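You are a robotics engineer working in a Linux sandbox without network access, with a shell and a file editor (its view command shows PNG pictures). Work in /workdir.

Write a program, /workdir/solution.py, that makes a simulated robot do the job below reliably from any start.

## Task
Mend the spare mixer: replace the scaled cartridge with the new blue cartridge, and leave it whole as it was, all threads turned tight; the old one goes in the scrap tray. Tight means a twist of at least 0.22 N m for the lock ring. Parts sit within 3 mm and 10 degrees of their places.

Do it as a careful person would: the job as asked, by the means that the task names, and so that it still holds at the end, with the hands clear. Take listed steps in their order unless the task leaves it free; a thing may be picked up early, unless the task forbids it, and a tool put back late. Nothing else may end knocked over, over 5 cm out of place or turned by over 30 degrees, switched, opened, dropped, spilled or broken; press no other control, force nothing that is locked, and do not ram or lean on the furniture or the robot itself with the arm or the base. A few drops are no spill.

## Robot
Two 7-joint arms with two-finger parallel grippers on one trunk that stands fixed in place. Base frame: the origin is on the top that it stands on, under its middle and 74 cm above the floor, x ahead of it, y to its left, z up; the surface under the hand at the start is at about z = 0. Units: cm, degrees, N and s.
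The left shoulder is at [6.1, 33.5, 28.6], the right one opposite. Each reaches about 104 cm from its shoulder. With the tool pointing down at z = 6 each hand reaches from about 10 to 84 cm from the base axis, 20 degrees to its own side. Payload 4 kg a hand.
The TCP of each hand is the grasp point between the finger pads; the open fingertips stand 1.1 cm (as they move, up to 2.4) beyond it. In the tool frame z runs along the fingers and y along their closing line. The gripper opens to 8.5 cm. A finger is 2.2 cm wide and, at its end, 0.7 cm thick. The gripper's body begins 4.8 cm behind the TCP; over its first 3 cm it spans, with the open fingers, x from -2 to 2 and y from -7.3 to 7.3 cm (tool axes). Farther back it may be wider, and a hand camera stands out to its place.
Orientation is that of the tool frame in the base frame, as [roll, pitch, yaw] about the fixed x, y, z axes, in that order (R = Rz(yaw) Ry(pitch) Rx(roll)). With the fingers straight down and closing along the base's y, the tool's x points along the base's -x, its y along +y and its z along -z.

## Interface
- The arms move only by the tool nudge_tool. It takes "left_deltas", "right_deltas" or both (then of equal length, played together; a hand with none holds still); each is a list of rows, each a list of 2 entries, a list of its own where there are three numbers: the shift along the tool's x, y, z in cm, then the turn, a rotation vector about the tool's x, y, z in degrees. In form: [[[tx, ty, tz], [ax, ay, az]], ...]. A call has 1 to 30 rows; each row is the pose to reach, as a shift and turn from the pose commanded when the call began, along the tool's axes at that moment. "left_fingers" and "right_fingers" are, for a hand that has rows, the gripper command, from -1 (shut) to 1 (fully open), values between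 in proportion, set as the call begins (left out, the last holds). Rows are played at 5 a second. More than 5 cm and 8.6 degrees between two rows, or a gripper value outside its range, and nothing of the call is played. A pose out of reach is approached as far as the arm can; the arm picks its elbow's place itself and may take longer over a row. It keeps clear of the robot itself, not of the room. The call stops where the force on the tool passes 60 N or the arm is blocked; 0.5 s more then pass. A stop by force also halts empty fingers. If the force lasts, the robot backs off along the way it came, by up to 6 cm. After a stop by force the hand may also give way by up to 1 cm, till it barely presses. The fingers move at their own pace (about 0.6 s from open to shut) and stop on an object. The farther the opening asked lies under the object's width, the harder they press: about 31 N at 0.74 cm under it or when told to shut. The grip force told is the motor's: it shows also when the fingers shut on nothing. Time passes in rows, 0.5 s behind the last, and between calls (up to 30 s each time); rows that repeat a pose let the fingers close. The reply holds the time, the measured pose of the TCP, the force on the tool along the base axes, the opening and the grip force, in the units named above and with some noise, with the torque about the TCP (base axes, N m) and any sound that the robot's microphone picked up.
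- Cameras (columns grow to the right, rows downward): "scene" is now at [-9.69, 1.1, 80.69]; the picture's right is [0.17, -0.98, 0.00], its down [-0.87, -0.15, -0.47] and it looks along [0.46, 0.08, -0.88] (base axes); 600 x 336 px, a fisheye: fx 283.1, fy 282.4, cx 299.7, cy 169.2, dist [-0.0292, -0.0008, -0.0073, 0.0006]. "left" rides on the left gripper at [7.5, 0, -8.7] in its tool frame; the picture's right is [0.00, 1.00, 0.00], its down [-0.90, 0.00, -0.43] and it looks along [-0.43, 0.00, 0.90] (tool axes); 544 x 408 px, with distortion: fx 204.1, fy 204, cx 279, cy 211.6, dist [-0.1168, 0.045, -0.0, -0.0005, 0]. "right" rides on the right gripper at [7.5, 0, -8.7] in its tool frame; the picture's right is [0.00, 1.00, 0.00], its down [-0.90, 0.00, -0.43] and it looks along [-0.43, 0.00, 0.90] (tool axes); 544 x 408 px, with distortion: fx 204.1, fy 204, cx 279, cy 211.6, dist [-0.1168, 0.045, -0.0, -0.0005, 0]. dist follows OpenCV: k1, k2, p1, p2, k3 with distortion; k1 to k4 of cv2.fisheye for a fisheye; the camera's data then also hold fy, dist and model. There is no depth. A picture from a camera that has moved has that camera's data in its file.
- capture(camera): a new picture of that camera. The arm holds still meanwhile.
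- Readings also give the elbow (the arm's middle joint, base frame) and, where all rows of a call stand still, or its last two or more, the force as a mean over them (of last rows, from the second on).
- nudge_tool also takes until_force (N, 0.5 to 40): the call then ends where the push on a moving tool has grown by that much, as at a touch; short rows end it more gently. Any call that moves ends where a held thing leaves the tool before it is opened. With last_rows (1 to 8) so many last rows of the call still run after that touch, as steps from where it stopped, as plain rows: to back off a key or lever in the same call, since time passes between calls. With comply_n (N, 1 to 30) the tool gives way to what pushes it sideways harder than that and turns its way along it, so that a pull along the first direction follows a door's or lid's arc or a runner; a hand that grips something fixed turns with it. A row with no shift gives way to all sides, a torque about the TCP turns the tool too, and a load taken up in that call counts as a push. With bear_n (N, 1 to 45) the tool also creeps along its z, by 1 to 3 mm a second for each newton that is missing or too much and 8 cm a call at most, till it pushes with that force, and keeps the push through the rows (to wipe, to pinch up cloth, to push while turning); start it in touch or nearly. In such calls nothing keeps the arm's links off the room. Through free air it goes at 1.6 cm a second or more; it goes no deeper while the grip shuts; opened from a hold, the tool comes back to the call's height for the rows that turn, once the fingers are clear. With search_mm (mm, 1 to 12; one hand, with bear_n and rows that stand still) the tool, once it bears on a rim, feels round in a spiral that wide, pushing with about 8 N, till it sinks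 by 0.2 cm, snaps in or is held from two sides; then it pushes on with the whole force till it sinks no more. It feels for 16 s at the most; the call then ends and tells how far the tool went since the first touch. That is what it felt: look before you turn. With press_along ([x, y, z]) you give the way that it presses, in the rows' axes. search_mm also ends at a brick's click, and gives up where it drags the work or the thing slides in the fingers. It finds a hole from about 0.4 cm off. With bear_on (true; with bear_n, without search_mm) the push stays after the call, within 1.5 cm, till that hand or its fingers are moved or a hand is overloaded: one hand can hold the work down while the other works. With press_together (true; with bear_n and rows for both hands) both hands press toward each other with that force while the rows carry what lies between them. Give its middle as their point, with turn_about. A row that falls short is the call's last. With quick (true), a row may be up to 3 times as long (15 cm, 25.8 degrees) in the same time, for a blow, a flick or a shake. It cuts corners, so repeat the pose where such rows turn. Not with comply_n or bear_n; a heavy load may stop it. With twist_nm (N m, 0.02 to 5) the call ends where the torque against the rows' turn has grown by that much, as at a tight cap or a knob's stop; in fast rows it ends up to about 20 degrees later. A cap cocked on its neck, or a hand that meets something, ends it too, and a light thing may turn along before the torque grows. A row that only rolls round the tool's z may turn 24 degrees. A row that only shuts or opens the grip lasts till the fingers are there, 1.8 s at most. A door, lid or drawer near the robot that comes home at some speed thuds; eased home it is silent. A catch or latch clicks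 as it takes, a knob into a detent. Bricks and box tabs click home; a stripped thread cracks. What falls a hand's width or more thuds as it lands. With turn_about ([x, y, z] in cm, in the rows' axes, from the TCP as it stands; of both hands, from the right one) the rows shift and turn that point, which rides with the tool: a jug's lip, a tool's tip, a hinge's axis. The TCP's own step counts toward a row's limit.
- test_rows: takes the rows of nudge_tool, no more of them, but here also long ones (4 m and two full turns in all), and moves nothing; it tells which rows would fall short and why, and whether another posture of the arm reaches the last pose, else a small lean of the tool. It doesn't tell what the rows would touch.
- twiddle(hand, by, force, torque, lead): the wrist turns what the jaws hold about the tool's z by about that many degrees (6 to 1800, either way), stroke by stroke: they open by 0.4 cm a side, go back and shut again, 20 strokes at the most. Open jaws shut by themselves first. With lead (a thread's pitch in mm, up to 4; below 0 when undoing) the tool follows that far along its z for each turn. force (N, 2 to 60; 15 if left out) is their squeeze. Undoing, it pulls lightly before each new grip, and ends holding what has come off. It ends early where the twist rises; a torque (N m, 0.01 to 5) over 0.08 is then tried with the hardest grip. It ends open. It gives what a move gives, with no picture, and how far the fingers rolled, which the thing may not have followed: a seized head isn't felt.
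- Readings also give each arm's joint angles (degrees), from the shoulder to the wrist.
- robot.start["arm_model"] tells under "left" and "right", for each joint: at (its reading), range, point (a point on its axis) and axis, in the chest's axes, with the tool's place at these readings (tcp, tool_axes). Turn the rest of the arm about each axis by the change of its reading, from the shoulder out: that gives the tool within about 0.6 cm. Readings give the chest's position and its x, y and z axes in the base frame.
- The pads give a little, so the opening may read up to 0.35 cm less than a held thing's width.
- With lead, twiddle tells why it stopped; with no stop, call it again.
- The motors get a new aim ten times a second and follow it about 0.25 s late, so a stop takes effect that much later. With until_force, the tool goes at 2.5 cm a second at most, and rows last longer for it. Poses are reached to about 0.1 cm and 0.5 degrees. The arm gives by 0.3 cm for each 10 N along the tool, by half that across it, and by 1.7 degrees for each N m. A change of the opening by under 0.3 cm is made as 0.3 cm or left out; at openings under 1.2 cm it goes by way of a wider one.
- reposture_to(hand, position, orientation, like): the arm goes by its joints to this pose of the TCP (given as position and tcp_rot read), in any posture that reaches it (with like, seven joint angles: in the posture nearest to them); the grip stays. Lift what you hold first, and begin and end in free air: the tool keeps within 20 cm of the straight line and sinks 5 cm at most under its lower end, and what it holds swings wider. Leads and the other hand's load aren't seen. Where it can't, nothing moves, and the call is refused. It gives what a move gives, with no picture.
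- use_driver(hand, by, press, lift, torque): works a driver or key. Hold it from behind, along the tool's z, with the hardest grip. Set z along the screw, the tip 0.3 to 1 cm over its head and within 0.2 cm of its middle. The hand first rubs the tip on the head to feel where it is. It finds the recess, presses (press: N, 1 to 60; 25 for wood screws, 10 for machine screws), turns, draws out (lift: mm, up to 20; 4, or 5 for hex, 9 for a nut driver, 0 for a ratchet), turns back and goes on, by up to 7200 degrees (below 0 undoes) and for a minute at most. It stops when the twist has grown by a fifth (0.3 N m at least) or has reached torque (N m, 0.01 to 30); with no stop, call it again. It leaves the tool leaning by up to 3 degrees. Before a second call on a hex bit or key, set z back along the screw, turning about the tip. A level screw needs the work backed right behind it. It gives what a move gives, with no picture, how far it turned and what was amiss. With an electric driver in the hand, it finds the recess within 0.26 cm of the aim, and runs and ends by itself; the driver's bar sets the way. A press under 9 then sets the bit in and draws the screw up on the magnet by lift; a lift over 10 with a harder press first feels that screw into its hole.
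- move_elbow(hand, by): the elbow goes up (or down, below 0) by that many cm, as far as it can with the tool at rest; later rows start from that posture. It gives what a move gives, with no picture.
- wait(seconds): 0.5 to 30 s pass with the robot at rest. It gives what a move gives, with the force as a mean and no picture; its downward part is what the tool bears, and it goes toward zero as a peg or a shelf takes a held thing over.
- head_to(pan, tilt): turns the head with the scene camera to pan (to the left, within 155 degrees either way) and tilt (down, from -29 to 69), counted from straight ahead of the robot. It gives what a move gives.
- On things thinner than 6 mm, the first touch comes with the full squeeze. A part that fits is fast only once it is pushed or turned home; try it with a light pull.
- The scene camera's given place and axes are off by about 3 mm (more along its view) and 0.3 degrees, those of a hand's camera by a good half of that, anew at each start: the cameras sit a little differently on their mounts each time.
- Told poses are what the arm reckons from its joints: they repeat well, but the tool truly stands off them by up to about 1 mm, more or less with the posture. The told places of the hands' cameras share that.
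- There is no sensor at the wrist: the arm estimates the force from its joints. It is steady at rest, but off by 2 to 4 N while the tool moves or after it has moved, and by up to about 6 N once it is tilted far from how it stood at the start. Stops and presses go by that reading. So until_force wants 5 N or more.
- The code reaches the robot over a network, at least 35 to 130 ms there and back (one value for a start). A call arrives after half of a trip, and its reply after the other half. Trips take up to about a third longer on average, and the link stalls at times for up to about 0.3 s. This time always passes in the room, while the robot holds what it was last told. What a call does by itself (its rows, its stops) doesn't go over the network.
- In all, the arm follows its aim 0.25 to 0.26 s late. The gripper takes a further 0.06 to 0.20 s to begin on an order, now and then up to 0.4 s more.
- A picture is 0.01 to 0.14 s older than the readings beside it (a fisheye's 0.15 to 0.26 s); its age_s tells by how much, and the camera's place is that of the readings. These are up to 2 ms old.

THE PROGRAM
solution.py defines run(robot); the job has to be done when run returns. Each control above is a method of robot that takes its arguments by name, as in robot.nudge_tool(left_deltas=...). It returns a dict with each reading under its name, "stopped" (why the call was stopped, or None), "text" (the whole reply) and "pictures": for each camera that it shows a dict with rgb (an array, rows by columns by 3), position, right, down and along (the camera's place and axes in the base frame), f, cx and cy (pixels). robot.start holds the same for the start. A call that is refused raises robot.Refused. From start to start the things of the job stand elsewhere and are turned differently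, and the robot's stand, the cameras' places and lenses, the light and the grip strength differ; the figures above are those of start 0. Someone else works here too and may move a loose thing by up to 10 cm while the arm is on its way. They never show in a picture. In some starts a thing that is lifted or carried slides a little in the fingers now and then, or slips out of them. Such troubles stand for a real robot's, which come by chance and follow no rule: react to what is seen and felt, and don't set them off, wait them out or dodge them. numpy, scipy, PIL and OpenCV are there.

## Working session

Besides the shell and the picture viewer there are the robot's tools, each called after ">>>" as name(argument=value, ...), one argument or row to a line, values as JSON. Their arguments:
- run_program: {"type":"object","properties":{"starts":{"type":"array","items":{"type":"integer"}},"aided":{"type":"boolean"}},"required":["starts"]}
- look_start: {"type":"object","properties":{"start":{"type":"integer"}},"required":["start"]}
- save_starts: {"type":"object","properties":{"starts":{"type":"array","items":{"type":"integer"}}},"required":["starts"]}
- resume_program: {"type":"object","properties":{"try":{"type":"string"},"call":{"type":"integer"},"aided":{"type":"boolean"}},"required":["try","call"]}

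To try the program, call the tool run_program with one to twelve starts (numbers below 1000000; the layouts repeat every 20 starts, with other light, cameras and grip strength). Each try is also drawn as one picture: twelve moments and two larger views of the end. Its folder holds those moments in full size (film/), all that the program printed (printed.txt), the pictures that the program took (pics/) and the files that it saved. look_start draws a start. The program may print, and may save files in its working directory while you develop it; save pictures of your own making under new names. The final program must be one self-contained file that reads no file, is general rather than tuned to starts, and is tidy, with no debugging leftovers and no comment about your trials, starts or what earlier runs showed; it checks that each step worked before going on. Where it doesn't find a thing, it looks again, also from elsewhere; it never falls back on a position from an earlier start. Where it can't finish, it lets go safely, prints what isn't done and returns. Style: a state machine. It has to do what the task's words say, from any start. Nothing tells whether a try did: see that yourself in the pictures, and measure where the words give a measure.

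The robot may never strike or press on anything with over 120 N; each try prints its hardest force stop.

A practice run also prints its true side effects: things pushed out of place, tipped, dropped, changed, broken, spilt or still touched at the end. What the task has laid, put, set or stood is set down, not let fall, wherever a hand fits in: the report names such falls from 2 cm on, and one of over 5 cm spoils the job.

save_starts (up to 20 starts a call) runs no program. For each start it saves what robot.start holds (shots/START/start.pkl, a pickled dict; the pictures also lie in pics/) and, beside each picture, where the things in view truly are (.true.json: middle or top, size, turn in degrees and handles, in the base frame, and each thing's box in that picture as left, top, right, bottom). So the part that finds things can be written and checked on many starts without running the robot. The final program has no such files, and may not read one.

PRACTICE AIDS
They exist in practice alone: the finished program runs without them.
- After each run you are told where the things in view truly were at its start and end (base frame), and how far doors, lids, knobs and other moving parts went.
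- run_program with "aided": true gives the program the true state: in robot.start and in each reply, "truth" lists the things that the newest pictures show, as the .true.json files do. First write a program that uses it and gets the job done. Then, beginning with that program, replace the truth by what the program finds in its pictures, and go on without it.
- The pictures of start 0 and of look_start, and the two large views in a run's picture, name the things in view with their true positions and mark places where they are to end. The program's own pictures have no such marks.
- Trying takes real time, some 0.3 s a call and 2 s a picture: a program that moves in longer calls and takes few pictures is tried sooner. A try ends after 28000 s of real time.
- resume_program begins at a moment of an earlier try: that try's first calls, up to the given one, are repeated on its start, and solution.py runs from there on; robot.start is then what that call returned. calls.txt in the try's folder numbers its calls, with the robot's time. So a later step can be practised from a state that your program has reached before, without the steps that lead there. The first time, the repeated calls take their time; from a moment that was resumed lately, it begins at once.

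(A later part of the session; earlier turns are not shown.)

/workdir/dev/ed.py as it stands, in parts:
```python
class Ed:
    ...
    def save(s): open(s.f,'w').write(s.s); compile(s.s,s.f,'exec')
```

```bash
cd /workdir; sed -n 980,1568p solution.py
```

```text
        grid = np.mgrid[-4:4:0.2, -3:3:0.2, 0:1].T[0]
        floor = place(at_height(self.tray.pose, TRAY_FLOOR + 1), grid)
        if is_scale(view.colour_at(floor)).mean() > 0.1:
            self.done.add(OLD)
            return self.inspect
        self.astray = OLD
        return self.retrieve

    def lift_off(self):
        """Take away a part that has fallen askew onto the mixer."""
        part, spot = self.astray, at_height(self.mixer, NECK_TOP)
        pose, clarity = self.examine(part, spot, hidden=[], rise=3.0)
        self.places[part] = pose
        if clarity < CLEAR or not self.take_as_it_lies(part, pose):
            raise Trouble(f"the {part.name} cannot be taken off the mixer")
        self.set_down()
        return self.inspect

    def retrieve(self):
        """Find a fallen part. Unless it stands ready to be taken, bring it into the open."""
        part = self.astray
        pose = self.search(part)
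        if part is not OLD and self.stands_ready(part, pose):
            self.astray = None
        elif self.take_as_it_lies(part, pose):
            self.set_down()
        else:
            self.drag(part, pose)
        return self.inspect

    def put_on(self):
        """Fetch the next part and lower it into its place."""
        part = STACK[level_of(self.top) + 1]
        self.astray = part
        self.pick_up(part)
        home = self.home(part)
        if not part.grip_turns:
            home[YAW] = self.arm.pose[YAW]
        hand = self.held.hand_for(home)
        self.arm.latched = False
        above = raised(hand, part.entry + 1.4)
        self.travel(above)
        for x, y in PROBES:
            self.settle(shifted(above, x, y))
            if self.touch(hand[Z] - 0.8) < hand[Z] + part.caught:
                self.release()
                return self.inspect
            self.move([at_height(self.arm.pose, above[Z])], step=1.0)
        raise Trouble(f"the {part.name} does not go on")

    def tighten(self):
        """Screw the ring down stroke by stroke until it stops the wrist time after time."""
        hand = make_pose(self.mixer, RING.seat + RING.grip + PITCH * THREAD_TURN / 360, STROKE[1])
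        self.reach_round(hand, RING.width)
        self.pinch(RING.width)
        self.touch(hand[Z] - 1.0)
        to_go, stops = THREAD_TURN, 0
        while stops < (3 if to_go < 100 else 6):
            if to_go < -THREAD_TURN:
                raise Trouble("the ring does not get tight")
            hand[Z] = RING.seat + RING.grip + PITCH * max(to_go, 0) / 360
            gone, stopped = self.turn_ring(hand, STROKE[0], rate=10)
            to_go -= gone
            stops = (stops if gone < 30 else 0) + stopped
        # The wrist springs back from a stop, so the last turn is an unguarded one forward.
        self.arm.roll(-20, 5)
        self.release()
        if self.feel(RING):
            return self.unscrew
        self.done.add(RING)
        return self.inspect

    def press_home(self):
        """Press the uppermost part home, and feel and hear that it is."""
        for _ in range(3):
            proud = self.feel(self.top, press=27 if self.top.snaps else 12)
            if not proud and (self.arm.latched or not self.top.snaps):
                self.done.add(self.top)
                return self.inspect
        print(f"The {self.top.name} does not go home.")
        return self.take_off

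    def recover(self):
        """Get the hand empty and clear after a step has failed."""
        self.let_go()
        if self.board is None:
            return self.find_work
        return self.survey if self.mixer is None else self.inspect

    def leave(self):
        """Take the empty hand clear of the work."""
        self.let_go()
        self.move([at_height(self.arm.pose, CEILING)])

    # ------------------------------------------------------------ what stands where

    def home(self, part):
        return at_height(self.mixer, part.seat)

    def body(self):
        return Box(at_height(self.mixer, NECK_TOP), rounding=2.9, depth=NECK_TOP - BLOCK_TOP)

    def block(self):
        middle = at_height(shifted(self.mixer, 3.3, 0), BLOCK_TOP)
        return Box(middle, (9.3, 5.5), depth=BLOCK_TOP - BOARD_TOP)

    def ground(self, xy, inset=0.0):
        """The height of what a loose part rests on at these places."""
        tops = {DOME.seat: self.body(), BLOCK_TOP: self.block(),
                TRAY_FLOOR: self.tray, BOARD_TOP: self.board}
        return np.select([box.outside(xy) < -inset for box in tops.values()], list(tops))

    def floors(self):
        return [self.board, Box(at_height(self.board.pose, 0), (100, 100))]

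    def standing(self, but=None):
        """Boxes round the mixer's metal, the parts on it and off it, and the robot's own trunk."""
        spout = make_pose(place(self.mixer, (8, 0, 0)), 14.3, self.mixer[YAW])
        boxes = [self.body(), Box(spout, (7, 0), 1.2, depth=5.0), TRUNK]
        for part in STACK[1:level_of(self.top) + 1]:
            boxes += boxes_of(part, self.home(part))
        for part, pose in self.places.items():
            boxes += boxes_of(part, pose) if part is not but else []
        return boxes

    def obstacles(self, but=None):
        """All that the hand keeps clear of."""
        if self.mixer is None:
            return [Box(at_height(self.board.pose, SAFE_HEIGHT - 6), self.board.half)]
        boxes = [self.block(), *self.standing(but), *self.surroundings]
        length, width = self.tray.half
        for x, y in ((length, 0), (-length, 0), (0, width), (0, -width)):
            middle = shifted(self.tray.pose, 0.96 * x, 0.96 * y)
            boxes.append(Box(middle, (length - abs(x), width - abs(y)), 0.25))
        return boxes

    def balls(self, opening):
        hand = hand_balls(opening)
        return np.vstack([hand, self.held.balls]) if self.held else hand

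    # ------------------------------------------------------------ looking

    def look(self):
        picture = self.robot.capture(camera="left")["pictures"]["left"]
        if self.gain is None:
            self.gain = white_balance(picture["rgb"])
        return View(picture, self.gain, frame(self.arm.pose) @ self.camera_error)

    def look_down(self, xy, height, yaw, turns=range(-150, 181, 30)):
        """A picture from straight above a place, at about this height and yaw, if in reach."""
        rises = [rise for rise in (0, 3, 6, 10, 14) if height + rise - CAMERA[Z] <= CEILING]
        for rise, turn in sorted(product(rises, turns), key=lambda off: 25 * off[0] + abs(off[1])):
            hand = make_pose(xy, height + rise, wrap(yaw + turn, YAW_LOW))
            hand[:3] = place(hand, -CAMERA)
            if clearance([hand], hand_balls(8.5), self.obstacles()) > 1.2 and self.can_reach(hand):
                self.travel(hand, opening=8.5)
                return self.look()
        return None

    def examine(self, part, near, hidden, rise=0.0):
        """A fallen part's pose and how clearly it shows, from above and from all sides in reach."""
        height = near[Z] + 18.5
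        views = [self.look_down(near, height, 90)]
        for yaw in (0, 90, 180, 270):
            side = shifted(make_pose(near, yaw=yaw), 11, 0)
            views.append(self.look_down(side, height, yaw + 90, (0, 30, -30, 150, -150, 180)))
        views = [view for view in views if view]
        if len(views) < 2:
            return near, 0.0
        pose, clarity = read_fallen(views, part, near, hidden, self.ground, rise)
        if clarity > CLEAR:
            return pose, clarity
        again = read_fallen(views, part, place(pose, part.middle), hidden, self.ground, rise)
        return again if again[1] > clarity else (pose, clarity)

    def overviews(self, *first):
        """Pictures from high above, of these places first and then of all the board."""
        spots = [(0, 2), (0, 8), (-14, 2), (14, 2), (0, -6), (-14, -5), (14, -5), (0, 16), (0, -14)]
        for spot in [*first, *(place(self.board.pose, (*spot, 0)) for spot in spots)]:
            self.ease_arm()
            if view := self.look_down(spot, 40, yaw=0):
                yield view

    def look_into_mixer(self, yaw):
        """Read the mixer from straight above. Gives its pose, or None if a stray part hides it."""
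        for _ in range(4):
            if not (view := self.look_down(self.mixer, 32.5, yaw)):
                raise Trouble("the hand cannot get over the mixer")
            if seen := read_mixer(view, self.mixer, least=0.62 if self.astray else 0.45):
                self.mixer, self.top = seen
                if apart(self.mixer, view.position) < 0.5:
                    return self.mixer
                continue
            rough = find_mixer(view, self.board)
            if self.astray and (rough is None or apart(rough, self.mixer) < 3):
                return None
            if rough is None:
                break
            self.mixer = rough
        self.mixer = None
        raise Trouble("the mixer is not where it was")

    def look_at_tray(self):
        for view in chain([self.look_down(self.tray.pose, 26, yaw=90)], self.overviews()):
            if view and (tray := find_tray(view)):
                self.tray = tray
                return view
        raise Trouble("the tray is not to be seen")

    def sightings(self, view, part):
        """Rough poses of the patches in a picture that could be this part, the likeliest first."""
        around = Box(self.board.pose, np.add(self.board.half, (15, 24)), depth=0)
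        mask = part.colour(view.smooth) & view.stands_out() & view.covered([around])
        mask &= ~view.covered(self.standing(but=part), 0.3) & ~view.covered(self.surroundings)
        blobs = [blob for blob in view.blobs(closed(mask, 7), BOARD_TOP + 2, bridge=2.0)
                 if 0.2 < blob.area / part.area < 4 and blob.girth > 0.6]
        blobs.sort(key=lambda blob: abs(np.log(blob.area / part.area)))
        return [make_pose(blob.core, self.ground(blob.core), bearing(blob.middle - blob.core))
                for blob in blobs]

    def measure(self, part, guess):
        """A loose part's exact pose, if it is about where it is thought to be."""
        for _ in range(4):
            self.places[part] = guess
            height = max(guess[Z] + part.shape[-1][2] + 14.5, 19.7)
            if not (view := self.look_down(guess, height, guess[YAW] if part is HANDLE else 90)):
                break
            pose, quality = read_part(view, part, at_height(guess, self.ground(guess)))
            if quality > 0.55 and apart(pose, view.position) < 0.5:
                self.places[part] = pose
                return pose
            guesses = [pose] if quality > 0.55 else self.sightings(view, part)
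            if not guesses:
                break
            guess = min(guesses, key=lambda other: apart(other, guess))
        del self.places[part]
        return None

    def locate(self, part):
        """Find a loose part: first where it was, then all over the board."""
        if part in self.places and (pose := self.measure(part, self.places[part])) is not None:
            return pose
        for view in self.overviews():
            for guess in self.sightings(view, part)[:2]:
                if (pose := self.measure(part, guess)) is not None:
                    return pose
        raise Trouble(f"the {part.name} is not to be seen")

    def search(self, part):
        """Find a part that may lie anyhow, beginning where it was last known to be."""
        last, tried = self.places.pop(part, self.board.pose), []
        best, clearest = None, FAINT
        for guess in self.guesses(part, last):
            if all(apart(guess, other) > 2 for other in tried):
                tried.append(guess)
                near = shifted(guess, 2.5 * (part is HANDLE), 0)
                pose, clarity = self.examine(part, near, hidden=self.standing())
                if clarity > clearest:
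                    best, clearest = pose, clarity
                if clarity > CLEAR:
                    break
        if best is None:
            raise Trouble(f"the {part.name} is not to be seen")
        self.places[part] = best
        return best

    def guesses(self, part, last):
        """The places where a fallen part may lie, as they come into view."""
        for view in self.overviews(last):
            yield from sorted(self.sightings(view, part), key=lambda guess: apart(guess, last))
        yield last

    def still_there(self, part, pose):
        seen, quality = self.look().fit(part.edges[:2], pose)
        return quality > 0.25 and apart(seen, pose) < 0.6

    # ------------------------------------------------------------ going

    def route(self, goal, opening):
        """Up, over and down to a pose, no higher than is needed to pass what stands between."""
        start, balls = self.arm.pose, self.balls(opening)
        boxes = self.obstacles() + self.floors()
        track = self.track(start, goal) if self.held else [start, goal]
        for height in [*np.arange(max(start[Z], goal[Z]), CEILING), CEILING]:
            corners = [at_height(pose, height) for pose in track]
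            poses = np.vstack(np.linspace(corners[:-1], corners[1:], 30))
            if clearance(poses, balls, boxes) > (2.2 if self.held else 1.0):
                break
        legs = zip([start] + corners, corners + [goal])
        return [pose for last, pose in legs if np.abs(pose - last).max() > 0.01]

    def track(self, start, goal):
        """The corners of a short way that carries a part as little as may be over the mixer."""
        def cost(corners):
            points = np.linspace(corners[:-1], corners[1:], 30)[..., :2]
            over = sum(box.outside(points) < 3 for box in self.standing()[:2])
            return (1 + 3 * over.mean(0)) @ [apart(*leg) for leg in zip(corners, corners[1:])]

        sides = [np.r_[shifted(self.mixer, ahead, left)[:2], (start + goal)[2:] / 2]
                 for ahead, left in product((4, 12), (-9, 9))]
        return min([[start, goal], *([start, side, goal] for side in sides)], key=cost)

    def ease_arm(self):
        """Bring the hand upright, and the arm into an easy posture."""
        if frame(self.arm.pose)[Z, Z] < 0.98:
            self.arm.follow([upright_over(self.arm.pose)])
        if self.arm.is_cramped():
            over = make_pose(self.board.pose, SAFE_HEIGHT, self.arm.pose[YAW])
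            self.arm.follow(self.route(over, self.arm.opening) or [over])
            if self.arm.pose[Z] > PASSING_HEIGHT - 1:
                with suppress(self.robot.Refused):
                    self.arm.straighten(over[:3])

    def can_reach(self, goal, *further):
        """Whether the hand can get to a pose, on to further ones and out, and has not failed to."""
        if any((np.abs(goal - aim) < [2, 2, 2, 25, 10, 10]).all() for aim in self.failed_aims):
            return False
        self.aim = goal
        way_out = upright_over([goal, *further][-1])
        return self.arm.can_follow([*self.route(goal, self.arm.opening), *further, way_out])

    def check_hold(self):
        if self.held and abs(self.arm.opening - self.held.width) > 0.45:
            self.aim = None
            raise Trouble(f"the {self.held.part.name} has slipped")

    def move(self, goals, **options):
        stopped = self.arm.follow(goals, **options)
        self.check_hold()
        if stopped or np.linalg.norm((self.arm.pose - goals[-1])[:3]) > 1.2:
            raise Trouble(stopped or "the hand falls short")

    def travel(self, goal, opening=None):
        if opening is not None and self.arm.pose[Z] < 11:
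            self.move([at_height(self.arm.pose, 11)])
        goals = self.route(goal, max(opening or 0, self.arm.opening))
        self.move(goals or [goal], opening=opening, step=2.5 if self.held else 4.0)

    def settle(self, goal):
        for _ in range(3):
            if apart(self.arm.pose, goal) > 0.04 or abs(self.arm.pose[Z] - goal[Z]) > 0.1:
                self.move([goal])

    def touch(self, lowest):
        """Go straight down until something bears the hand twice alike. Gives the height of that."""
        goal, last = at_height(self.arm.pose, lowest), np.inf
        for _ in range(4):
            stopped = self.arm.follow([goal], step=0.25, until_force=6)
            self.check_hold()
            height = self.arm.pose[Z]
            if last - height < 0.2:
                return last
            if not stopped:
                break
            last = height
        raise Trouble("nothing is felt under the hand")

    # ------------------------------------------------------------ handling

    def reach_round(self, hand, width):
        """Bring the open fingers down on both sides of a part on the mixer."""
        self.travel(raised(hand, 4.5), opening=width + 2)
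        self.lower_to(hand)

    def lower_to(self, hand):
        for _ in range(2):
            self.arm.follow([hand], step=0.5, until_force=8)
            if np.linalg.norm((self.arm.pose - hand)[:3]) < 0.3:
                return self.settle(hand)
        raise Trouble("something is under the fingers")

    def pinch(self, width, slack=0.35):
        self.arm.stay(opening=0)
        if abs(self.arm.opening - width) > slack:
            raise Trouble(f"the fingers hold {self.arm.opening:.1f} cm, not {width:.1f}")

    def grab(self, part, pose, hand, width, slack=0.35):
        """Shut the fingers, which centre the part between them."""
        miss = frame(hand).T @ (self.arm.pose - hand)[:3] * [1, 0, 1]
        self.pinch(width, slack)
        self.held = Hold(part, pose, np.r_[place(hand, miss), hand[3:]], self.arm.opening)
        self.places.pop(part, None)

    def release(self):
        self.held = None
        self.arm.stay(opening=self.arm.opening + 2)
        self.move([backed(self.arm.pose, 4.5)])

    def let_go(self):
        """Set down what is still held, or note where it was lost, and raise the open hand."""
        self.arm.stay(5)
        if self.held and self.arm.opening > 0.2:
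            self.held.width = self.arm.opening
            return self.set_down()
        if self.held:
            self.astray, self.held = self.held.part, None
            self.places[self.astray] = make_pose(self.arm.pose, BOARD_TOP)
        self.arm.stay(opening=self.arm.opening + 1.5)
        if self.arm.pose[Z] < PASSING_HEIGHT - 1:
            self.arm.follow([backed(self.arm.pose, 4)], step=1.5)
        self.arm.follow([upright_over(self.arm.pose)])

    def stands_ready(self, part, pose):
        """Whether a part stands square where the hand can get at it."""
        exact = self.measure(part, pose) if frame(pose)[Z, Z] > 0.88 else None
        axis = X if part is HANDLE else Z
        return (exact is not None and frame(exact)[:, axis] @ frame(pose)[:, axis] > 0.992
                and any(self.can_reach(hand) for hand, _ in self.grasps(part, exact)))

    def grasps(self, part, pose):
        """Poses of the hand on a loose part, with the part's, the best first."""
        choices = []
        for turn in part.grip_turns or range(0, 360, 30):
            yaw = wrap(turn + (pose[YAW] if part.grip_turns else 90), YAW_LOW)
            own = pose if part.grip_turns else make_pose(pose, pose[Z], yaw)
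            for lean in (0, 15, -15, 30, -30):
                tilt = pose[TILT] * np.cos(np.radians(turn)) + lean
                hand = hand_on(place(pose, (0, 0, part.grip - PADS)), yaw, tilt, self.ground(pose))
                room = clearance([hand], hand_balls(part.width + 2), self.obstacles(but=part))
                if room > 0.1:
                    cost = abs(lean) + 0.03 * abs(yaw - MID_YAW) - 8 * min(room, 2)
                    choices.append((cost, hand, own))
        return [choice[1:] for choice in sorted(choices, key=lambda choice: choice[0])]

    def pick_up(self, part):
        for _ in range(4):
            for hand, pose in self.grasps(part, self.locate(part)):
                if self.can_reach(hand):
                    break
            else:
                raise Trouble(f"the hand cannot get at the {part.name}")
            self.travel(raised(hand, 5), opening=part.width + 2)
            if self.still_there(part, pose):
                self.lower_to(hand)
                if self.still_there(part, pose):
                    return self.grab(part, pose, hand, part.width)
        raise Trouble(f"the {part.name} does not keep its place")

    def pinches(self, part, pose):
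        """Ways to grip a part that lies anyhow, as (cost, hand's pose, width between the pads)."""
        boxes = self.obstacles(but=part)
        for point, lines, width in part.pinches:
            balls, centre = hand_balls(width + 1.5), place(pose, point)
            level = [way for way in lines @ frame(pose).T if abs(way[Z]) < 0.25]
            for way, side, tilt in product(level, (-90, 90), (*range(-60, 61, 15), -68, 68)):
                under_fingers = centre + np.outer((-1, 0, 1), way) * (width / 2 + 1)
                ground = self.ground(under_fingers).max() + 0.1
                hand = hand_on(centre, wrap(bearing(way) + side, YAW_LOW), tilt, ground)
                approach = [hand, backed(hand, 2.5)]
                approach += [raised(backed(hand, 5), by) for by in (0, 3, 6, 9)]
                room = min(clearance(approach, balls, boxes),
                           clearance([hand], hand_balls(width), boxes) + 0.2)
                hold = Hold(part, pose, hand, width)
                if (room > 0 and ground < centre[Z] and hold.fits(width + 1.5)
                        and clearance(approach[:2], balls, self.floors()) > 0):
                    off_best = np.linalg.norm(np.subtract(point, part.pinches[0][0]))
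                    cost = hold.landings()[0][0] + 0.08 * abs(tilt) + 4 * off_best
                    yield cost - 5 * min(room, 1.5), hand, width

    def take_as_it_lies(self, part, pose):
        """Grip a fallen part so that the hand can turn it as near upright as may be, if it can."""
        for _, hand, width in sorted(self.pinches(part, pose), key=lambda choice: choice[0]):
            before = backed(hand, 5)
            after = raised(hand, 5) if pose[Z] > 2 * BLOCK_TOP else before
            if self.can_reach(before, hand, after, at_height(after, PASSING_HEIGHT)):
                self.travel(before, opening=width + 1.5)
                self.lower_to(hand)
                self.grab(part, pose, hand, width, slack=min(0.8, 0.7 * width))
                if self.arm.follow([after], step=0.5, until_force=10):
                    self.release()
                    raise Trouble(f"the {part.name} is stuck")
                return True
        return False

    def drag(self, part, pose):
        """Draw a part that the fingers cannot get round into the open, with their tips on it."""
        skin, boxes = place(pose, part.skin), self.obstacles(but=part)
        top, balls = skin[:, Z].max(), np.c_[part.skin, np.zeros(len(skin))]
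        crown = skin[skin[:, Z] > top - 0.6].mean(0)

        def is_free(pull):
            solid = [*boxes, self.board] + [self.tray] * int(self.tray.outside(crown) > 0)
            return clearance(np.linspace(pose + pull / 4, pose + pull, 4), balls, solid) > -0.5

        def cost(pull):
            room = [min(clearance([pose + share * pull], balls, boxes), 3) for share in (0.5, 1, 1)]
            outward = max(self.board.outside(pose + pull), -5)
            return 0.3 * outward + 0.1 * apart(pull, (0, 0)) - sum(room)

        pulls = [make_pose(way) for far in (2.5, 5, 9) for way in arc(far, 0, -15, 345, 12)]
        pulls = sorted(filter(is_free, pulls), key=cost)
        yaws = sorted(range(YAW_LOW + 15, YAW_LOW + 360, 30), key=lambda yaw: abs(yaw - MID_YAW))
        for pull, tilt, yaw in product(pulls[:5], (0, 12, -12, 25, -25), yaws):
            hand = make_pose(crown, top, yaw, tilt)
            hand[:3] = place(hand, (-0.8 * np.sign(tilt), 0, TIPS))
            way = [raised(hand, 3), hand, hand + pull]
            if clearance(way, hand_balls(0), boxes) > 0.2 and self.can_reach(*way):
                self.travel(way[0], opening=0)
                self.touch(hand[Z] - 4)
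                self.arm.stay(5, bear_n=10)
                self.arm.follow([self.arm.pose + pull], step=0.25, bear_n=10)
                self.places[part] = pose + pull
                return self.move([raised(self.arm.pose, 5)], step=1.0)
        raise Trouble(f"the hand cannot get at the {part.name}")

    def landing_spots(self, landing):
        """Poses of the hand that leave the held part in the open, or in the tray if it is scrap."""
        length, width = np.subtract(self.board.half, 4.0)
        grid = np.mgrid[-length:length:1.5, -width:width:1.0, 0:1].reshape(3, -1).T
        spots = place(self.board.pose, grid)
        handy, spout = shifted(self.mixer, -2, 9), shifted(self.mixer, 20, 0)
        spots = sorted(spots[(self.ground(spots) == BOARD_TOP) & (TOO_NEAR.outside(spots) > 0)],
                       key=lambda spot: apart(spot, handy) - 0.6 * apart(spot, spout))
        in_tray = [at_height(self.tray.pose, TRAY_FLOOR)]
        yaws = [wrap(self.mixer[YAW] + turn, YAW_LOW) for turn in range(0, 360, 30)]
        yaws.sort(key=lambda yaw: 4 * abs(wrap(2 * (yaw - self.mixer[YAW])))
                  + abs(yaw - self.arm.pose[YAW]))
        for choice, yaw in product([in_tray, spots] if self.held.part is OLD else [spots], yaws):
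            hand = landing + make_pose(yaw=yaw)
            hand[:2] -= place(hand, self.held.balls[:, :3]).mean(0)[:2]
            hands = (hand + make_pose(spot, spot[Z]) for spot in choice)
            roomy = (hand for hand in hands if self.has_room(hand, for_good=choice is in_tray))
            yield from islice(roomy, 0, 12, 6)

    def has_room(self, hand, for_good):
        """Whether the held part can be let go at this pose and, if need be, taken up again."""
        part, boxes = self.held.part, self.obstacles()
        way, balls = [hand, backed(hand, 4.5)], self.balls(self.held.width + 2)
        if for_good:
            return clearance(way, balls, boxes) > 0.2
        settled = self.held.settled(hand, BOARD_TOP)
        points = np.vstack([place(hand, self.held.balls[:, :3]), place(settled, part.skin)])
        return (self.board.outside(points).max() < -1.5
                and all(box.outside(points).min() > 2 for box in boxes)
                and clearance(way, balls, boxes) > 1.5 and bool(self.grasps(part, settled)))

    def set_down(self):
        for _, landing in self.held.landings():
            for hand in self.landing_spots(landing):
                if self.can_reach(hand, backed(hand, 4.5)):
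                    self.travel(raised(hand, 5))
                    self.touch(lowest=0.0)
                    level = self.ground(place(hand, self.held.offset))
                    self.places[self.held.part] = self.held.settled(hand, level)
                    return self.release()
        raise Trouble(f"there is no room for the {self.held.part.name}")

    def turn_ring(self, hand, end, rate):
        """Roll the wrist toward the yaw `end`, with a new grip at the pose `hand` if it is there.

        Gives how far it went, and whether the ring's twist stopped it.
        """
        if abs(end - self.arm.pose[YAW]) < 20:
            self.arm.stay(opening=RING.width + 1.5)
            self.arm.roll(hand[YAW] - self.arm.pose[YAW], 22)
            self.settle(hand)
            self.pinch(RING.width)
        before = self.arm.pose[YAW]
        stopped = self.arm.roll(end - before, rate, PITCH, twist_nm=TIGHT)
        if stopped and "torque" not in stopped:
            raise Trouble(stopped)
        return abs(self.arm.pose[YAW] - before), bool(stopped)

    def pull_ring(self):
        """Whether a light pull lifts the gripped ring."""
        hand = self.arm.pose
        if self.arm.follow([raised(hand, 1.5)], step=0.25, until_force=6):
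            self.arm.follow([hand], step=0.5)
        else:
            self.held = Hold(RING, raised(hand, -RING.grip), hand, RING.width)
        return self.held is not None

    def feel(self, part, press=0):
        """Rest the fingertips on a part on the mixer. Gives how far it stands proud, if it does."""
        opening, height = part.probe
        above = at_height(self.mixer, height + part.entry + 1)
        self.travel(above, opening=opening)
        self.arm.stay(2)
        felt = self.touch(height - 0.8)
        if press and felt < height + 0.6:
            self.arm.stay(10, bear_n=press)
            felt = self.arm.pose[Z]
        if self.arm.follow([above]):
            self.move([above])
        return felt - height if felt > height + 0.3 else 0.0


def run(robot):
    Job(robot).run()
```

```bash
cd /workdir/runs/061_start3311; ls; ls pics | wc -l; ls pics | head -100 | tr '\n' ' '; echo; cut -c1-220 calls.txt | sed -n 1,175p
```

```text
calls.txt
film
film.png
pics
printed.txt
solution.py
128
000_left.json 000_left.png 000_right.json 000_right.png 000_scene.json 000_scene.png 002_scene.json 002_scene.png 008_left.json 008_left.png 011_left.json 011_left.png 015_left.json 015_left.png 018_left.json 018_left.png 042_left.json 042_left.png 046_left.json 046_left.png 049_left.json 049_left.png 054_left.json 054_left.png 058_left.json 058_left.png 062_left.json 062_left.png 069_left.json 069_left.png 095_left.json 095_left.png 098_left.json 098_left.png 102_left.json 102_left.png 106_left.json 106_left.png 110_left.json 110_left.png 114_left.json 114_left.png 120_left.json 120_left.png 147_left.json 147_left.png 151_left.json 151_left.png 154_left.json 154_left.png 159_left.json 159_left.png 162_left.json 162_left.png 166_left.json 166_left.png 172_left.json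 172_left.png 197_left.json 197_left.png 200_left.json 200_left.png 203_left.json 203_left.png 207_left.json 207_left.png 212_left.json 212_left.png 216_left.json 216_left.png 222_left.json 222_left.png 227_left.json 227_left.png 232_left.json 232_left.png 253_left.json 253_left.png 305_left.json 305_left.png 308_left.json 308_left.png 327_left.json 327_left.png 330_left.json 330_left.png 333_left.json 333_left.png 337_left.json 337_left.png 340_left.json 340_left.png 342_left.json 342_left.png 354_left.json 354_left.png 363_left.json 363_left.png 366_left.json 366_left.png 
1 1.3 s head_to
2 1.4 s capture
3 2.3 s move_elbow
4 5.1 s nudge_tool
5 5.2 s test_rows
6 7.5 s nudge_tool
7 7.6 s capture
8 8.0 s test_rows
9 9.7 s nudge_tool
10 9.8 s capture
11 9.9 s test_rows
12 15.7 s nudge_tool
13 15.8 s capture
14 15.9 s test_rows
15 19.5 s nudge_tool
16 19.5 s capture
17 21.2 s nudge_tool
18 22.1 s nudge_tool
19 25.2 s nudge_tool
20 26.4 s nudge_tool
21 27.3 s nudge_tool
22 28.7 s nudge_tool
23 31.3 s nudge_tool
24 32.2 s nudge_tool
25 33.8 s nudge_tool
26 35.0 s nudge_tool
27 35.1 s test_rows
28 38.2 s nudge_tool
29 39.8 s nudge_tool
30 41.2 s nudge_tool
31 42.5 s nudge_tool
32 43.5 s nudge_tool
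33 43.6 s test_rows
34 45.8 s nudge_tool
35 45.8 s capture
36 45.9 s test_rows
37 49.7 s nudge_tool
38 49.8 s capture
39 50.0 s test_rows
40 54.6 s nudge_tool
41 54.6 s capture
42 54.7 s test_rows
43 55.7 s nudge_tool
44 57.5 s nudge_tool
45 57.6 s capture
46 57.7 s test_rows
47 62.3 s nudge_tool
48 62.4 s capture
49 62.5 s test_rows
50 63.4 s nudge_tool
51 67.0 s nudge_tool
52 67.0 s capture
53 67.1 s test_rows
54 68.1 s nudge_tool
55 74.7 s nudge_tool
56 76.6 s nudge_tool
57 76.7 s capture
58 81.1 s test_rows
59 81.2 s test_rows
60 82.1 s nudge_tool
61 88.7 s nudge_tool
62 89.5 s nudge_tool
63 92.4 s nudge_tool
64 94.0 s nudge_tool
65 96.8 s nudge_tool
66 96.9 s test_rows
67 98.1 s test_rows
68 98.3 s test_rows
69 99.2 s test_rows
70 101.2 s nudge_tool
71 102.7 s nudge_tool
72 104.3 s nudge_tool
73 105.7 s nudge_tool
74 109.8 s nudge_tool
75 109.8 s test_rows
76 112.0 s nudge_tool
77 112.1 s capture
78 112.2 s test_rows
79 116.0 s nudge_tool
80 116.0 s capture
81 116.3 s test_rows
82 120.0 s nudge_tool
83 120.1 s capture
84 120.2 s test_rows
85 121.2 s nudge_tool
86 123.1 s nudge_tool
87 123.2 s capture
88 123.3 s test_rows
89 128.1 s nudge_tool
90 128.2 s capture
91 128.3 s test_rows
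92 129.2 s nudge_tool
93 132.8 s nudge_tool
94 132.9 s capture
95 132.9 s test_rows
96 133.9 s nudge_tool
97 140.5 s nudge_tool
98 142.5 s nudge_tool
99 142.5 s capture
100 147.3 s test_rows
101 147.4 s test_rows
102 148.3 s nudge_tool
103 154.9 s nudge_tool
104 159.7 s nudge_tool
105 162.5 s nudge_tool
106 163.4 s nudge_tool
107 164.4 s nudge_tool
108 165.4 s nudge_tool
109 166.9 s nudge_tool
110 169.7 s nudge_tool
111 170.4 s test_rows
112 170.8 s test_rows
113 171.0 s test_rows
114 171.6 s test_rows
115 176.0 s nudge_tool
116 177.6 s nudge_tool
117 179.2 s nudge_tool
118 180.5 s nudge_tool
119 181.9 s nudge_tool
120 181.9 s test_rows
121 186.5 s nudge_tool
122 186.6 s capture
123 186.7 s test_rows
124 190.5 s nudge_tool
125 190.6 s capture
126 190.8 s test_rows
127 196.9 s nudge_tool
128 197.0 s capture
129 197.1 s test_rows
130 198.1 s nudge_tool
131 201.3 s nudge_tool
132 201.4 s capture
133 201.5 s test_rows
134 205.5 s nudge_tool
135 205.5 s capture
136 205.6 s test_rows
137 206.6 s nudge_tool
138 210.2 s nudge_tool
139 210.2 s capture
140 210.3 s test_rows
141 211.3 s nudge_tool
142 217.8 s nudge_tool
143 219.8 s nudge_tool
144 219.9 s capture
145 224.0 s test_rows
146 224.9 s nudge_tool
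147 231.5 s nudge_tool
148 236.0 s nudge_tool
149 238.8 s nudge_tool
150 240.3 s nudge_tool
151 243.1 s nudge_tool
152 243.4 s test_rows
153 250.1 s nudge_tool
154 255.0 s nudge_tool
155 257.0 s nudge_tool
156 258.6 s nudge_tool
157 260.1 s nudge_tool
158 261.7 s nudge_tool
159 265.6 s nudge_tool
160 268.0 s nudge_tool
161 269.7 s move_elbow
162 280.3 s reposture_to
163 280.4 s test_rows
164 282.5 s nudge_tool
165 282.6 s capture
166 282.7 s test_rows
167 286.5 s nudge_tool
168 286.6 s capture
169 286.7 s test_rows
170 291.3 s nudge_tool
171 291.4 s capture
172 291.5 s test_rows
173 292.4 s nudge_tool
174 294.2 s nudge_tool
175 294.3 s capture
```

```bash
cd /workdir; ls dev | tr '\n' ' '; echo; ls runs | tail -20
```

```text
a1.py a2.py cal.pkl cam.py ds.py e1.py e10.py e11.py e12.py e13.py e14.py e15.py e16.py e17.py e18.py e19.py e2.py e20.py e21.py e22.py e23.py e24.py e25.py e26.py e27.py e28.py e29.py e3.py e30.py e4.py e5.py e6.py e7.py e8.py e9.py ed.py fall.py gain.pkl kin.py lg.sh lib.py m.sh meas.py mod.py mont.py off.py prep_drop.py prep_inject.py prep_res.py prep_truth.py prep_x.py res.py res2.py see.py sm.py sol.py sol_v1.py sol_v2.py sol_v3.py sol_v3pre.py sol_v4.py sol_v5.py sol_v6.py sol_v7.py sr.py t1.py t10.py t11.py t12.py t13.py t14.py t15.py t16.pkl t16.py t17.py t18.py t19.py t2.py t20.py t21.py t22.py t23.py t24.py t25.py t26.py t27.py t28.py t3.py t4.py t5.py t6.py t7.py t8.py t9.py tol.py v1.py wrap.py 
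057_start219
057_start3300
057_start3301
057_start3302
057_start3303
058_start113
059_start113
060_start108
061_start3304
061_start3305
061_start3306
061_start3307
061_start3308
061_start3309
061_start3310
061_start3311
061_start3312
061_start3313
061_start3314
061_start3315
```

```bash
cd /workdir; cat dev/wrap.py; echo ------; cat dev/lg.sh; echo ------; cat dev/m.sh; echo -----; cat dev/mont.py; echo -----; cat dev/prep_truth.py; echo ----; cat dev/prep_drop.py; echo ----; cat dev/res2.py
```

```text
# ======================= dev wrapper =======================
import pickle, sys, traceback, builtins, time as _time
_LOG = open('log.txt', 'w')
def log(*a):
    print(*a, file=_LOG); _LOG.flush()
_print = builtins.print
np.set_printoptions(precision=2, suppress=True, linewidth=200)
NAMES = ['blue cartridge', 'lock ring', 'dome cover', 'mixer handle', 'scaled cartridge', 'spare mixer', 'scrap tray']
def _axis(t):
    a = np.radians(t['yaw']); k = {'spare mixer': 4.87, 'mixer handle': 3.38, 'blue cartridge': -0.15, 'scaled cartridge': -0.15}.get(t['name'], 0)
    return np.array(t['centre'][:2]) + k * np.array([np.cos(a), np.sin(a)])
class Proxy:
    def __init__(s, r):
        s.r = r; s.start = r.start; s.Refused = r.Refused; s.T = {}; s.data = []; s.falls = []; s.last = r.start; s.job = None; s.n = 0; s.rel = None; s.note(r.start)
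    def note(s, rep):
        held = s.job.held.part.name.replace('handle', 'mixer handle') if s.job and s.job.held else None
        if not held: s.rel = None
        for t in rep.get('truth') or []:
            n = t['name']
            if n not in NAMES: continue
            o = s.T.get(n)
            if n == held:
                R = Rotation.from_euler('xyz', s.last['left_tcp_rot'], degrees=True).as_matrix()
                rel = R.T @ (np.array(t['centre']) - s.last['left_position'])
                if s.rel is None: s.rel = (rel, t['tilt'])
                elif np.linalg.norm(rel - s.rel[0]) > 0.25 or abs(t['tilt'] - s.rel[1]) > 2:
                    log('   !! INHAND', s.last['time'], n, rel - s.rel[0], 'tilt', t['tilt'], t['centre'], 'op', s.last['left_opening']); s.rel = (rel, t['tilt'])
            elif o and (np.linalg.norm(np.array(o['centre']) - t['centre']) > 0.25 or (n != 'lock ring' and abs(wrap(o['yaw'] - t['yaw'])) > 2)):
                log('   !! MOVED', s.last['time'], n, o['centre'], o['yaw'], '->', t['centre'], t['yaw'], t['tilt'])
            s.T[n] = t
    def __getattr__(s, name):
        f = getattr(s.r, name)
        def g(**kw):
            s.n += 1
            if s.n > globals().get('LIMIT', 900): raise RuntimeError('call limit')
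            rep = f(**kw)
            if 'left_position' in rep:
                s.last = rep
                if rep['stopped'] and 'as much as was asked' not in rep['stopped']: log('   !! STOP', s.n, rep['time'], rep['left_position'], rep['stopped'])
                if rep.get('heard'): log('   heard', rep['time'], rep['heard'])
            s.note(rep)
            if name == 'capture':
                s.data.append(dict(call=s.n, state=s.state, pic=rep['pictures'][kw['camera']], last={k: v for k, v in s.last.items() if k not in ('pictures', 'truth')}, known=dict(s.T), gain=s.job.gain, err=s.job.camera_error.copy()))
            if name == 'test_rows' and 'every row is in reach' not in rep: log('   unreachable', rep['text'][:150].replace('\n', ' | '))
            return rep
        return g
def _trace(cls, name, fmt=None, state=False):
    f = getattr(cls, name)
    def g(self, *a, **k):
        if state: P.state = name; log(name.upper(), 'call', P.n, 't', P.last['time'], self.top.name if self.top else None)
        r = f(self, *a, **k)
        if fmt: log('  ', name, *fmt(self, a, r))
        return r
    g.__name__ = name; setattr(cls, name, g)
def _err(name, pose):
    t = P.T.get(name.replace('handle', 'mixer handle'))
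    if t is None or pose is None: return ''
    return 'err', pose[:2] - (_foot(t['name'])[:2] if t['name'] in CEN else _axis(t)), round(wrap(pose[3] - t['yaw'] - 180), 1), 'tilt', t['tilt']
for _n in STATES if 'STATES' in globals() else 'find_work survey inspect take_off unscrew put_away scrap lift_off retrieve put_on tighten press_home recover leave'.split(): _trace(Job, _n, state=True)
_trace(Job, 'look_into_mixer', lambda s, a, r: (r, s.top and s.top.name, *_err('spare mixer', r)))
_trace(Job, 'measure', lambda s, a, r: (a[0].name, r, *_err(a[0].name, r)))
CEN = {'mixer handle': (3.39, 0, 1.45), 'blue cartridge': (-0.15, 0, 3.4), 'scaled cartridge': (-0.15, 0, 3.4), 'dome cover': (0, 0, 1.45), 'lock ring': (0, 0, 0.85)}
def _foot(n):
    t = P.T[n]; p = make_pose(t['centre'], t['centre'][2], t['yaw'] + 180, t['tilt']); p[:3] = place(p, -np.array(CEN[n])); return p
def _hold(s):
    if not s.held or not P.T: return ()
    n = s.held.part.name.replace('handle', 'mixer handle')
    if n not in P.T: return ()
    f = _foot(n); h = s.arm.pose; e = (f - np.r_[place(h, s.held.offset), angles_of(frame(h) @ s.held.axes)])[:5]; e[3] = wrap(e[3])
    return 'true-believed', e, 'off axis', f[:2] - _axis(P.T['spare mixer']) if apart(f, s.mixer) < 2 else ''
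_trace(Job, 'touch', lambda s, a, r: (r, 'lowest', round(a[0], 2) if a else 0.0, *_hold(s)))
_trace(Job, 'feel', lambda s, a, r: (a[0].name, round(r, 2)))
_trace(Job, 'grab', lambda s, a, r: (a[0].name, s.arm.pose, s.held.offset, s.arm.opening))
_trace(Job, 'search', lambda s, a, r: (a[0].name, r, 'TRUE', [P.T.get(a[0].name.replace('handle', 'mixer handle'), {}).get(k) for k in ('centre', 'yaw', 'tilt')]))
_trace(Job, 'stands_ready', lambda s, a, r: (r,))
_trace(Job, 'still_there', lambda s, a, r: (r,))
_st = Arm.straighten
def _s(s, *a):
    j = s.reading('joint angles'); t = s.reply['time']
    try: _st(s, *a)
    finally: log('   straighten', j, '->', s.reading('joint angles'), round(s.reply['time'] - t, 1), [l for l in s.reply['text'].split('\n') if not l.startswith(('left_', 'right_', 'chest', 'head', 'time'))])
Arm.straighten = _s
_trace(Job, 'release', lambda s, a, r: (s.arm.pose,))
_trace(Arm, 'roll', lambda s, a, r: (round(a[0]), 'yaw', round(s.pose[3], 1), 'z', s.pose[2], 'T', s.reading('ft_torque')[2], 'F', s.reading('wrist_force'), bool(r), P.T.get('lock ring', {}).get('yaw')))
_fit = View.fit
def _f(self, edges, pose, **k):
    r = _fit(self, edges, pose, **k); _LOG.write(' q%.2f/%.2f' % (r[1], apart(r[0], pose))); return r
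View.fit = _f
_rf = read_fallen
def read_fallen(views, part, near, hidden, ground, k=0):
    t = _time.process_time(); r = _rf(views, part, near, hidden, ground, k); log('   fallen', part.name, r[0], round(float(r[1]), 3), round(_time.process_time() - t, 1)); k and log('   perch mid', place(r[0], CEN[part.name.replace('handle', 'mixer handle')]), 'lean', np.degrees(np.arccos(frame(r[0])[2, 2])).round(), 'TRUE', [P.T.get(part.name.replace('handle', 'mixer handle'), {}).get(k) for k in ('centre', 'yaw', 'tilt')])
    j = P.job; P.falls.append(dict(idx=len(P.data) - len(views), n=len(views), part=part.name, near=near, hidden=[vars(b) for b in hidden], mixer=j.mixer.copy(), board=vars(j.board), tray=vars(j.tray), surr=[vars(b) for b in j.surroundings], top=j.top and j.top.name, places={k.name: v for k, v in j.places.items()})); return r
def run(robot):
    global P
    P = Proxy(robot); P.state = ''
    def pr(*a, **k):
        if k.get('file') is None: log('  ##', *a)
        _print(*a, **k)
    builtins.print = pr
    P.job = Job(P)
    try:
        if 'prepare' in globals(): prepare(P.job)
        P.job.run()
    except Exception:
        log(traceback.format_exc()); _print(traceback.format_exc()[-600:])
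    finally:
        builtins.print = _print
        log('END', P.n, P.last['time'], [(n, t['centre'], t['yaw'], t['tilt']) for n, t in P.T.items()])
        pickle.dump(P.data, open('data.pkl', 'wb')); pickle.dump(P.falls, open('falls.pkl', 'wb'))
_trace(Job, 'drag', lambda s, a, r: (a[0].name, s.arm.pose, 'believed', s.places[a[0]], 'TRUE', [P.T.get(a[0].name.replace('handle', 'mixer handle'), {}).get(k) for k in ('centre', 'yaw', 'tilt')]))
_lt = Job.lower_to
def _l(s, hand):
    try: return _lt(s, hand)
    except Trouble: log('  ## lower_to', hand, 'at', s.arm.pose, s.arm.reading('wrist_force')); raise
Job.lower_to = _l
------
#!/bin/bash
# lg.sh rundir from to : compact log
sed -e 's/ q[0-9.]*\/[0-9.]*//g' -e 's/left hand would fall short: row [0-9, ]*//' -e 's/stopped in row [0-9]* (left hand): //' -e 's/; the commanded pose is now the measured one//' -e 's/ (1 is at the shoulder)//' -e 's/  */ /g' /workdir/runs/$1/log.txt | awk '{k=substr($0,1,12); if (k==p && k ~ /unreach/) {n++; next}; if (n) print "    (+" n ")"; n=0; p=k; print}' | cut -c1-${4:-170} | sed -n ${2:-1},${3:-80}p
------
#!/bin/bash
# usage: m.sh rundir cam [mont args]
R=$1; C=$2; shift; shift
rm -f /workdir/pics/m.png
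python3 /workdir/dev/mont.py $(ls /workdir/runs/$R*/pics/*_$C.png | grep -v /000_) "$@"
-----
import sys
from PIL import Image
def mont(files,out,cols=2,scale=1.5,rot=False,crop=None):
    ims=[Image.open(f).convert('RGB') for f in files]
    if crop: ims=[i.crop(crop) for i in ims]
    if rot: ims=[i.rotate(180) for i in ims]
    ims=[i.resize((int(i.width*scale),int(i.height*scale)),Image.BICUBIC) for i in ims]
    w=max(i.width for i in ims);h=max(i.height for i in ims)
    W=Image.new('RGB',(w*cols,h*((len(ims)+cols-1)//cols)))
    for k,i in enumerate(ims): W.paste(i,((k%cols)*w,(k//cols)*h))
    W.save(out)
if __name__=='__main__':
    import argparse
    a=argparse.ArgumentParser();a.add_argument('files',nargs='+');a.add_argument('-o',default='/workdir/pics/m.png');a.add_argument('-c',type=int,default=2);a.add_argument('-s',type=float,default=1.5);a.add_argument('-r',action='store_true');a.add_argument('--crop',type=lambda s:tuple(map(int,s.split(','))))
    a=a.parse_args();mont(a.files,a.o,a.c,a.s,a.r,a.crop)
-----

def prepare(job):
    for part in (HANDLE, DOME):
        n = part.name.replace('handle', 'mixer handle')
        if n in P.T: job.places[part] = _foot(n)
LIMIT = 130
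----

LIMIT = 900
def prepare(job):
    import types
    rng = np.random.default_rng(int(abs(P.start['left_position'][0]) * 100) + globals().get('SEED', 0))
    def tname(part): return part.name.replace('handle', 'mixer handle')
    def pictures(part, kind):
        job.places.pop(part, None)
        job.arm.follow([at_height(job.arm.pose, 26)])
        job.ease_arm()
        i0 = len(P.data)
        job.look_down(job.vantages()[0], 40, 0)
        t = P.T[tname(part)]; c = np.array(t['centre'])
        log('   DROPPED', kind, part.name, t['centre'], t['yaw'], t['tilt'], 'rel', c[:2] - job.mixer[:2])
        job.places[part] = make_pose(c, max(c[2] - part.shape[0][2] / 2, 0), t['yaw'] + 180)
        if part is HANDLE: job.places[part] = _foot(tname(part)); job.places[part][TILT] = 0; job.places[part][Z] = c[2] - 1.4
        try:
            job.look_down(c + np.r_[rng.normal(0, .5, 2), 0], max(c[2] + 16, 19.7), 90)
            for yaw in (0, 90, 180, 270):
                spot = shifted(make_pose(c, yaw=yaw), 11, 0)
                best = None
                for rise in (0, 3, 6, 10):
                    for turn in sorted((90, -90, 60, -60, 120, -120, 30, -30, 0), key=lambda a: abs(abs(a) - 90) * 9 + abs(wrap(yaw + a, YAW_LOW) - job.arm.pose[YAW])):
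                        hand = make_pose(spot, c[2] + 16.5 + rise, wrap(yaw + turn, YAW_LOW)); hand[:3] = place(hand, -CAMERA)
                        if clearance([hand], hand_balls(8.5), job.obstacles()) > 1.2 and job.can_reach(hand): best = hand; break
                    if best is not None: break
                if best is not None: job.travel(best, opening=8.5); job.look()
        except Trouble as e: log('  trouble', e)
        P.falls.append(dict(idx=i0, n=len(P.data) - i0, part=part.name, kind=kind, near=c, hidden=[vars(b) for b in job.standing(but=part)], mixer=job.mixer.copy(), board=vars(job.board), tray=vars(job.tray), top=job.top and job.top.name, places={k.name: v for k, v in job.places.items()}))
        return P.T[tname(part)]
    def drop_on(goals):
        poses = job.arm.way(goals, 2.5, 8.0)
        high = [i for i, p in enumerate(poses) if underside(p, job.held.balls) > 9 and apart(p, job.mixer) > 3.5] or [len(poses) // 2]
        k = int(rng.choice(high))
        for a in range(0, k + 1, 30):
            if job.arm.play(job.arm.rows(poses[a:min(a + 30, k + 1)])): break
        w = job.held.width; job.held = None
        job.arm.play(job.arm.rows([poses[k]] * 2 + [at_height(p, poses[k][Z]) for p in poses[k + 1:k + 2]]), opening=w + 1.0)
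    def script():
        job.find_work(); job.survey()
        for part in (HANDLE, DOME, RING, OLD, BLUE):
          try:
            job.ease_arm(); job.look_into_mixer(90)
            if part is not BLUE:
                if job.top is not part: log('  wrong top'); continue
                job.unscrew() if part is RING else job.take_off()
                job.move([raised(job.arm.pose, part.entry)], step=1.0)
                job.top = STACK[STACK.index(BLUE if part is OLD else part) - 1]
                hand = next(job.free_spots(job.held.landings()[0][1]))
                drop_on(job.route(raised(hand, 2.5), 6))
            else:
                job.pick_up(part); drop_on(job.route(raised(job.held.hand_for(job.home(part)), 5), 6))
            t = pictures(part, 'natural')
            if t['tilt'] < 25 and part is not OLD:
                job.pick_up(part)
                spot = make_pose(job.mixer[:2] + [rng.uniform(-11, -5), rng.choice([rng.uniform(-20, -11), rng.uniform(18, 24)])], rng.uniform(16, 24), rng.uniform(-20, 40), rng.choice([-1, 1]) * rng.uniform(35, 60))
                if not job.can_reach(spot): spot[YAW] = 0; spot[TILT] = -40
                job.travel(spot); w = job.held.width; job.held = None
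                job.arm.stay(4, opening=w + 1.5)
                job.move([at_height(job.arm.pose, 30) * [1, 1, 1, 1, 0, 0]])
                pictures(part, 'tilted')
          except (Trouble, P.Refused, StopIteration) as e:
            log('  trouble', e); job.held = None; job.arm.stay(4, opening=8.5); job.arm.follow([at_height(job.arm.pose, 30) * [1, 1, 1, 1, 0, 0]])
            if job.mixer is None: break
    job.run = script
----
# res2.py RUN 'part name' [k] : dev build for resuming at the k-th fall of that part, with the job's knowledge restored
import sys,pickle,re
run,part=sys.argv[1:3]; k=int(sys.argv[3]) if len(sys.argv)>3 else 0
d=[f for f in pickle.load(open('/workdir/runs/%s/falls.pkl'%run,'rb')) if f['part']==part][k]
D=pickle.load(open('/workdir/runs/%s/data.pkl'%run,'rb'))[-1]
N={'handle':'HANDLE','dome cover':'DOME','lock ring':'RING','blue cartridge':'BLUE','scaled cartridge':'OLD',None:'None'}
def box(b): return "Box(np.array(%s), %s, %s, %s)"%([float(x) for x in b['pose']],tuple(float(x) for x in b['half']),b['rounding'],b['depth'])
src='''
LIMIT = 900
def prepare(job):
    job.board, job.tray, job.surroundings = %s, %s, [%s]
    job.mixer, job.top, job.astray = np.array(%s), %s, %s
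    job.gain, job.camera_error = np.array(%s), np.array(%s)
    job.places = {%s}
    job.places[job.astray] = make_pose(%s, 1.0)
    job.find_work = job.inspect
    job.take_off = job.unscrew = job.put_on = job.leave
'''%(box(d['board']),box(d['tray']),', '.join(box(b) for b in d['surr']),d['mixer'].tolist(),N[d['top']],N[part],D['gain'].tolist(),D['err'].tolist(),
     ', '.join('%s: np.array(%s)'%(N[n],p.tolist()) for n,p in d['places'].items()), d['near'][:2].tolist())
open('/workdir/solution.py','w').write(open('sol.py').read()+open('wrap.py').read()+src)
```

```bash
cd /workdir/runs/061_start3311; python3 - <<'E'
from PIL import Image, ImageDraw
import glob
fs=sorted(glob.glob('pics/*_left.png'))
fs=[f for f in fs if 40<int(f[5:8])<235]
W,H=272,204
n=len(fs); cols=6; rows=(n+cols-1)//cols
im=Image.new('RGB',(W*cols,H*rows))
for i,f in enumerate(fs):
    a=Image.open(f).convert('RGB').crop((136,10,408,214))
    ImageDraw.Draw(a).text((3,3),f[5:8],fill=(255,255,0))
    im.paste(a,((i%cols)*W,(i//cols)*H))
im.save('/tmp/m3311.png'); print(im.size,n)
E
```

```text
(1632, 1020) 30
```

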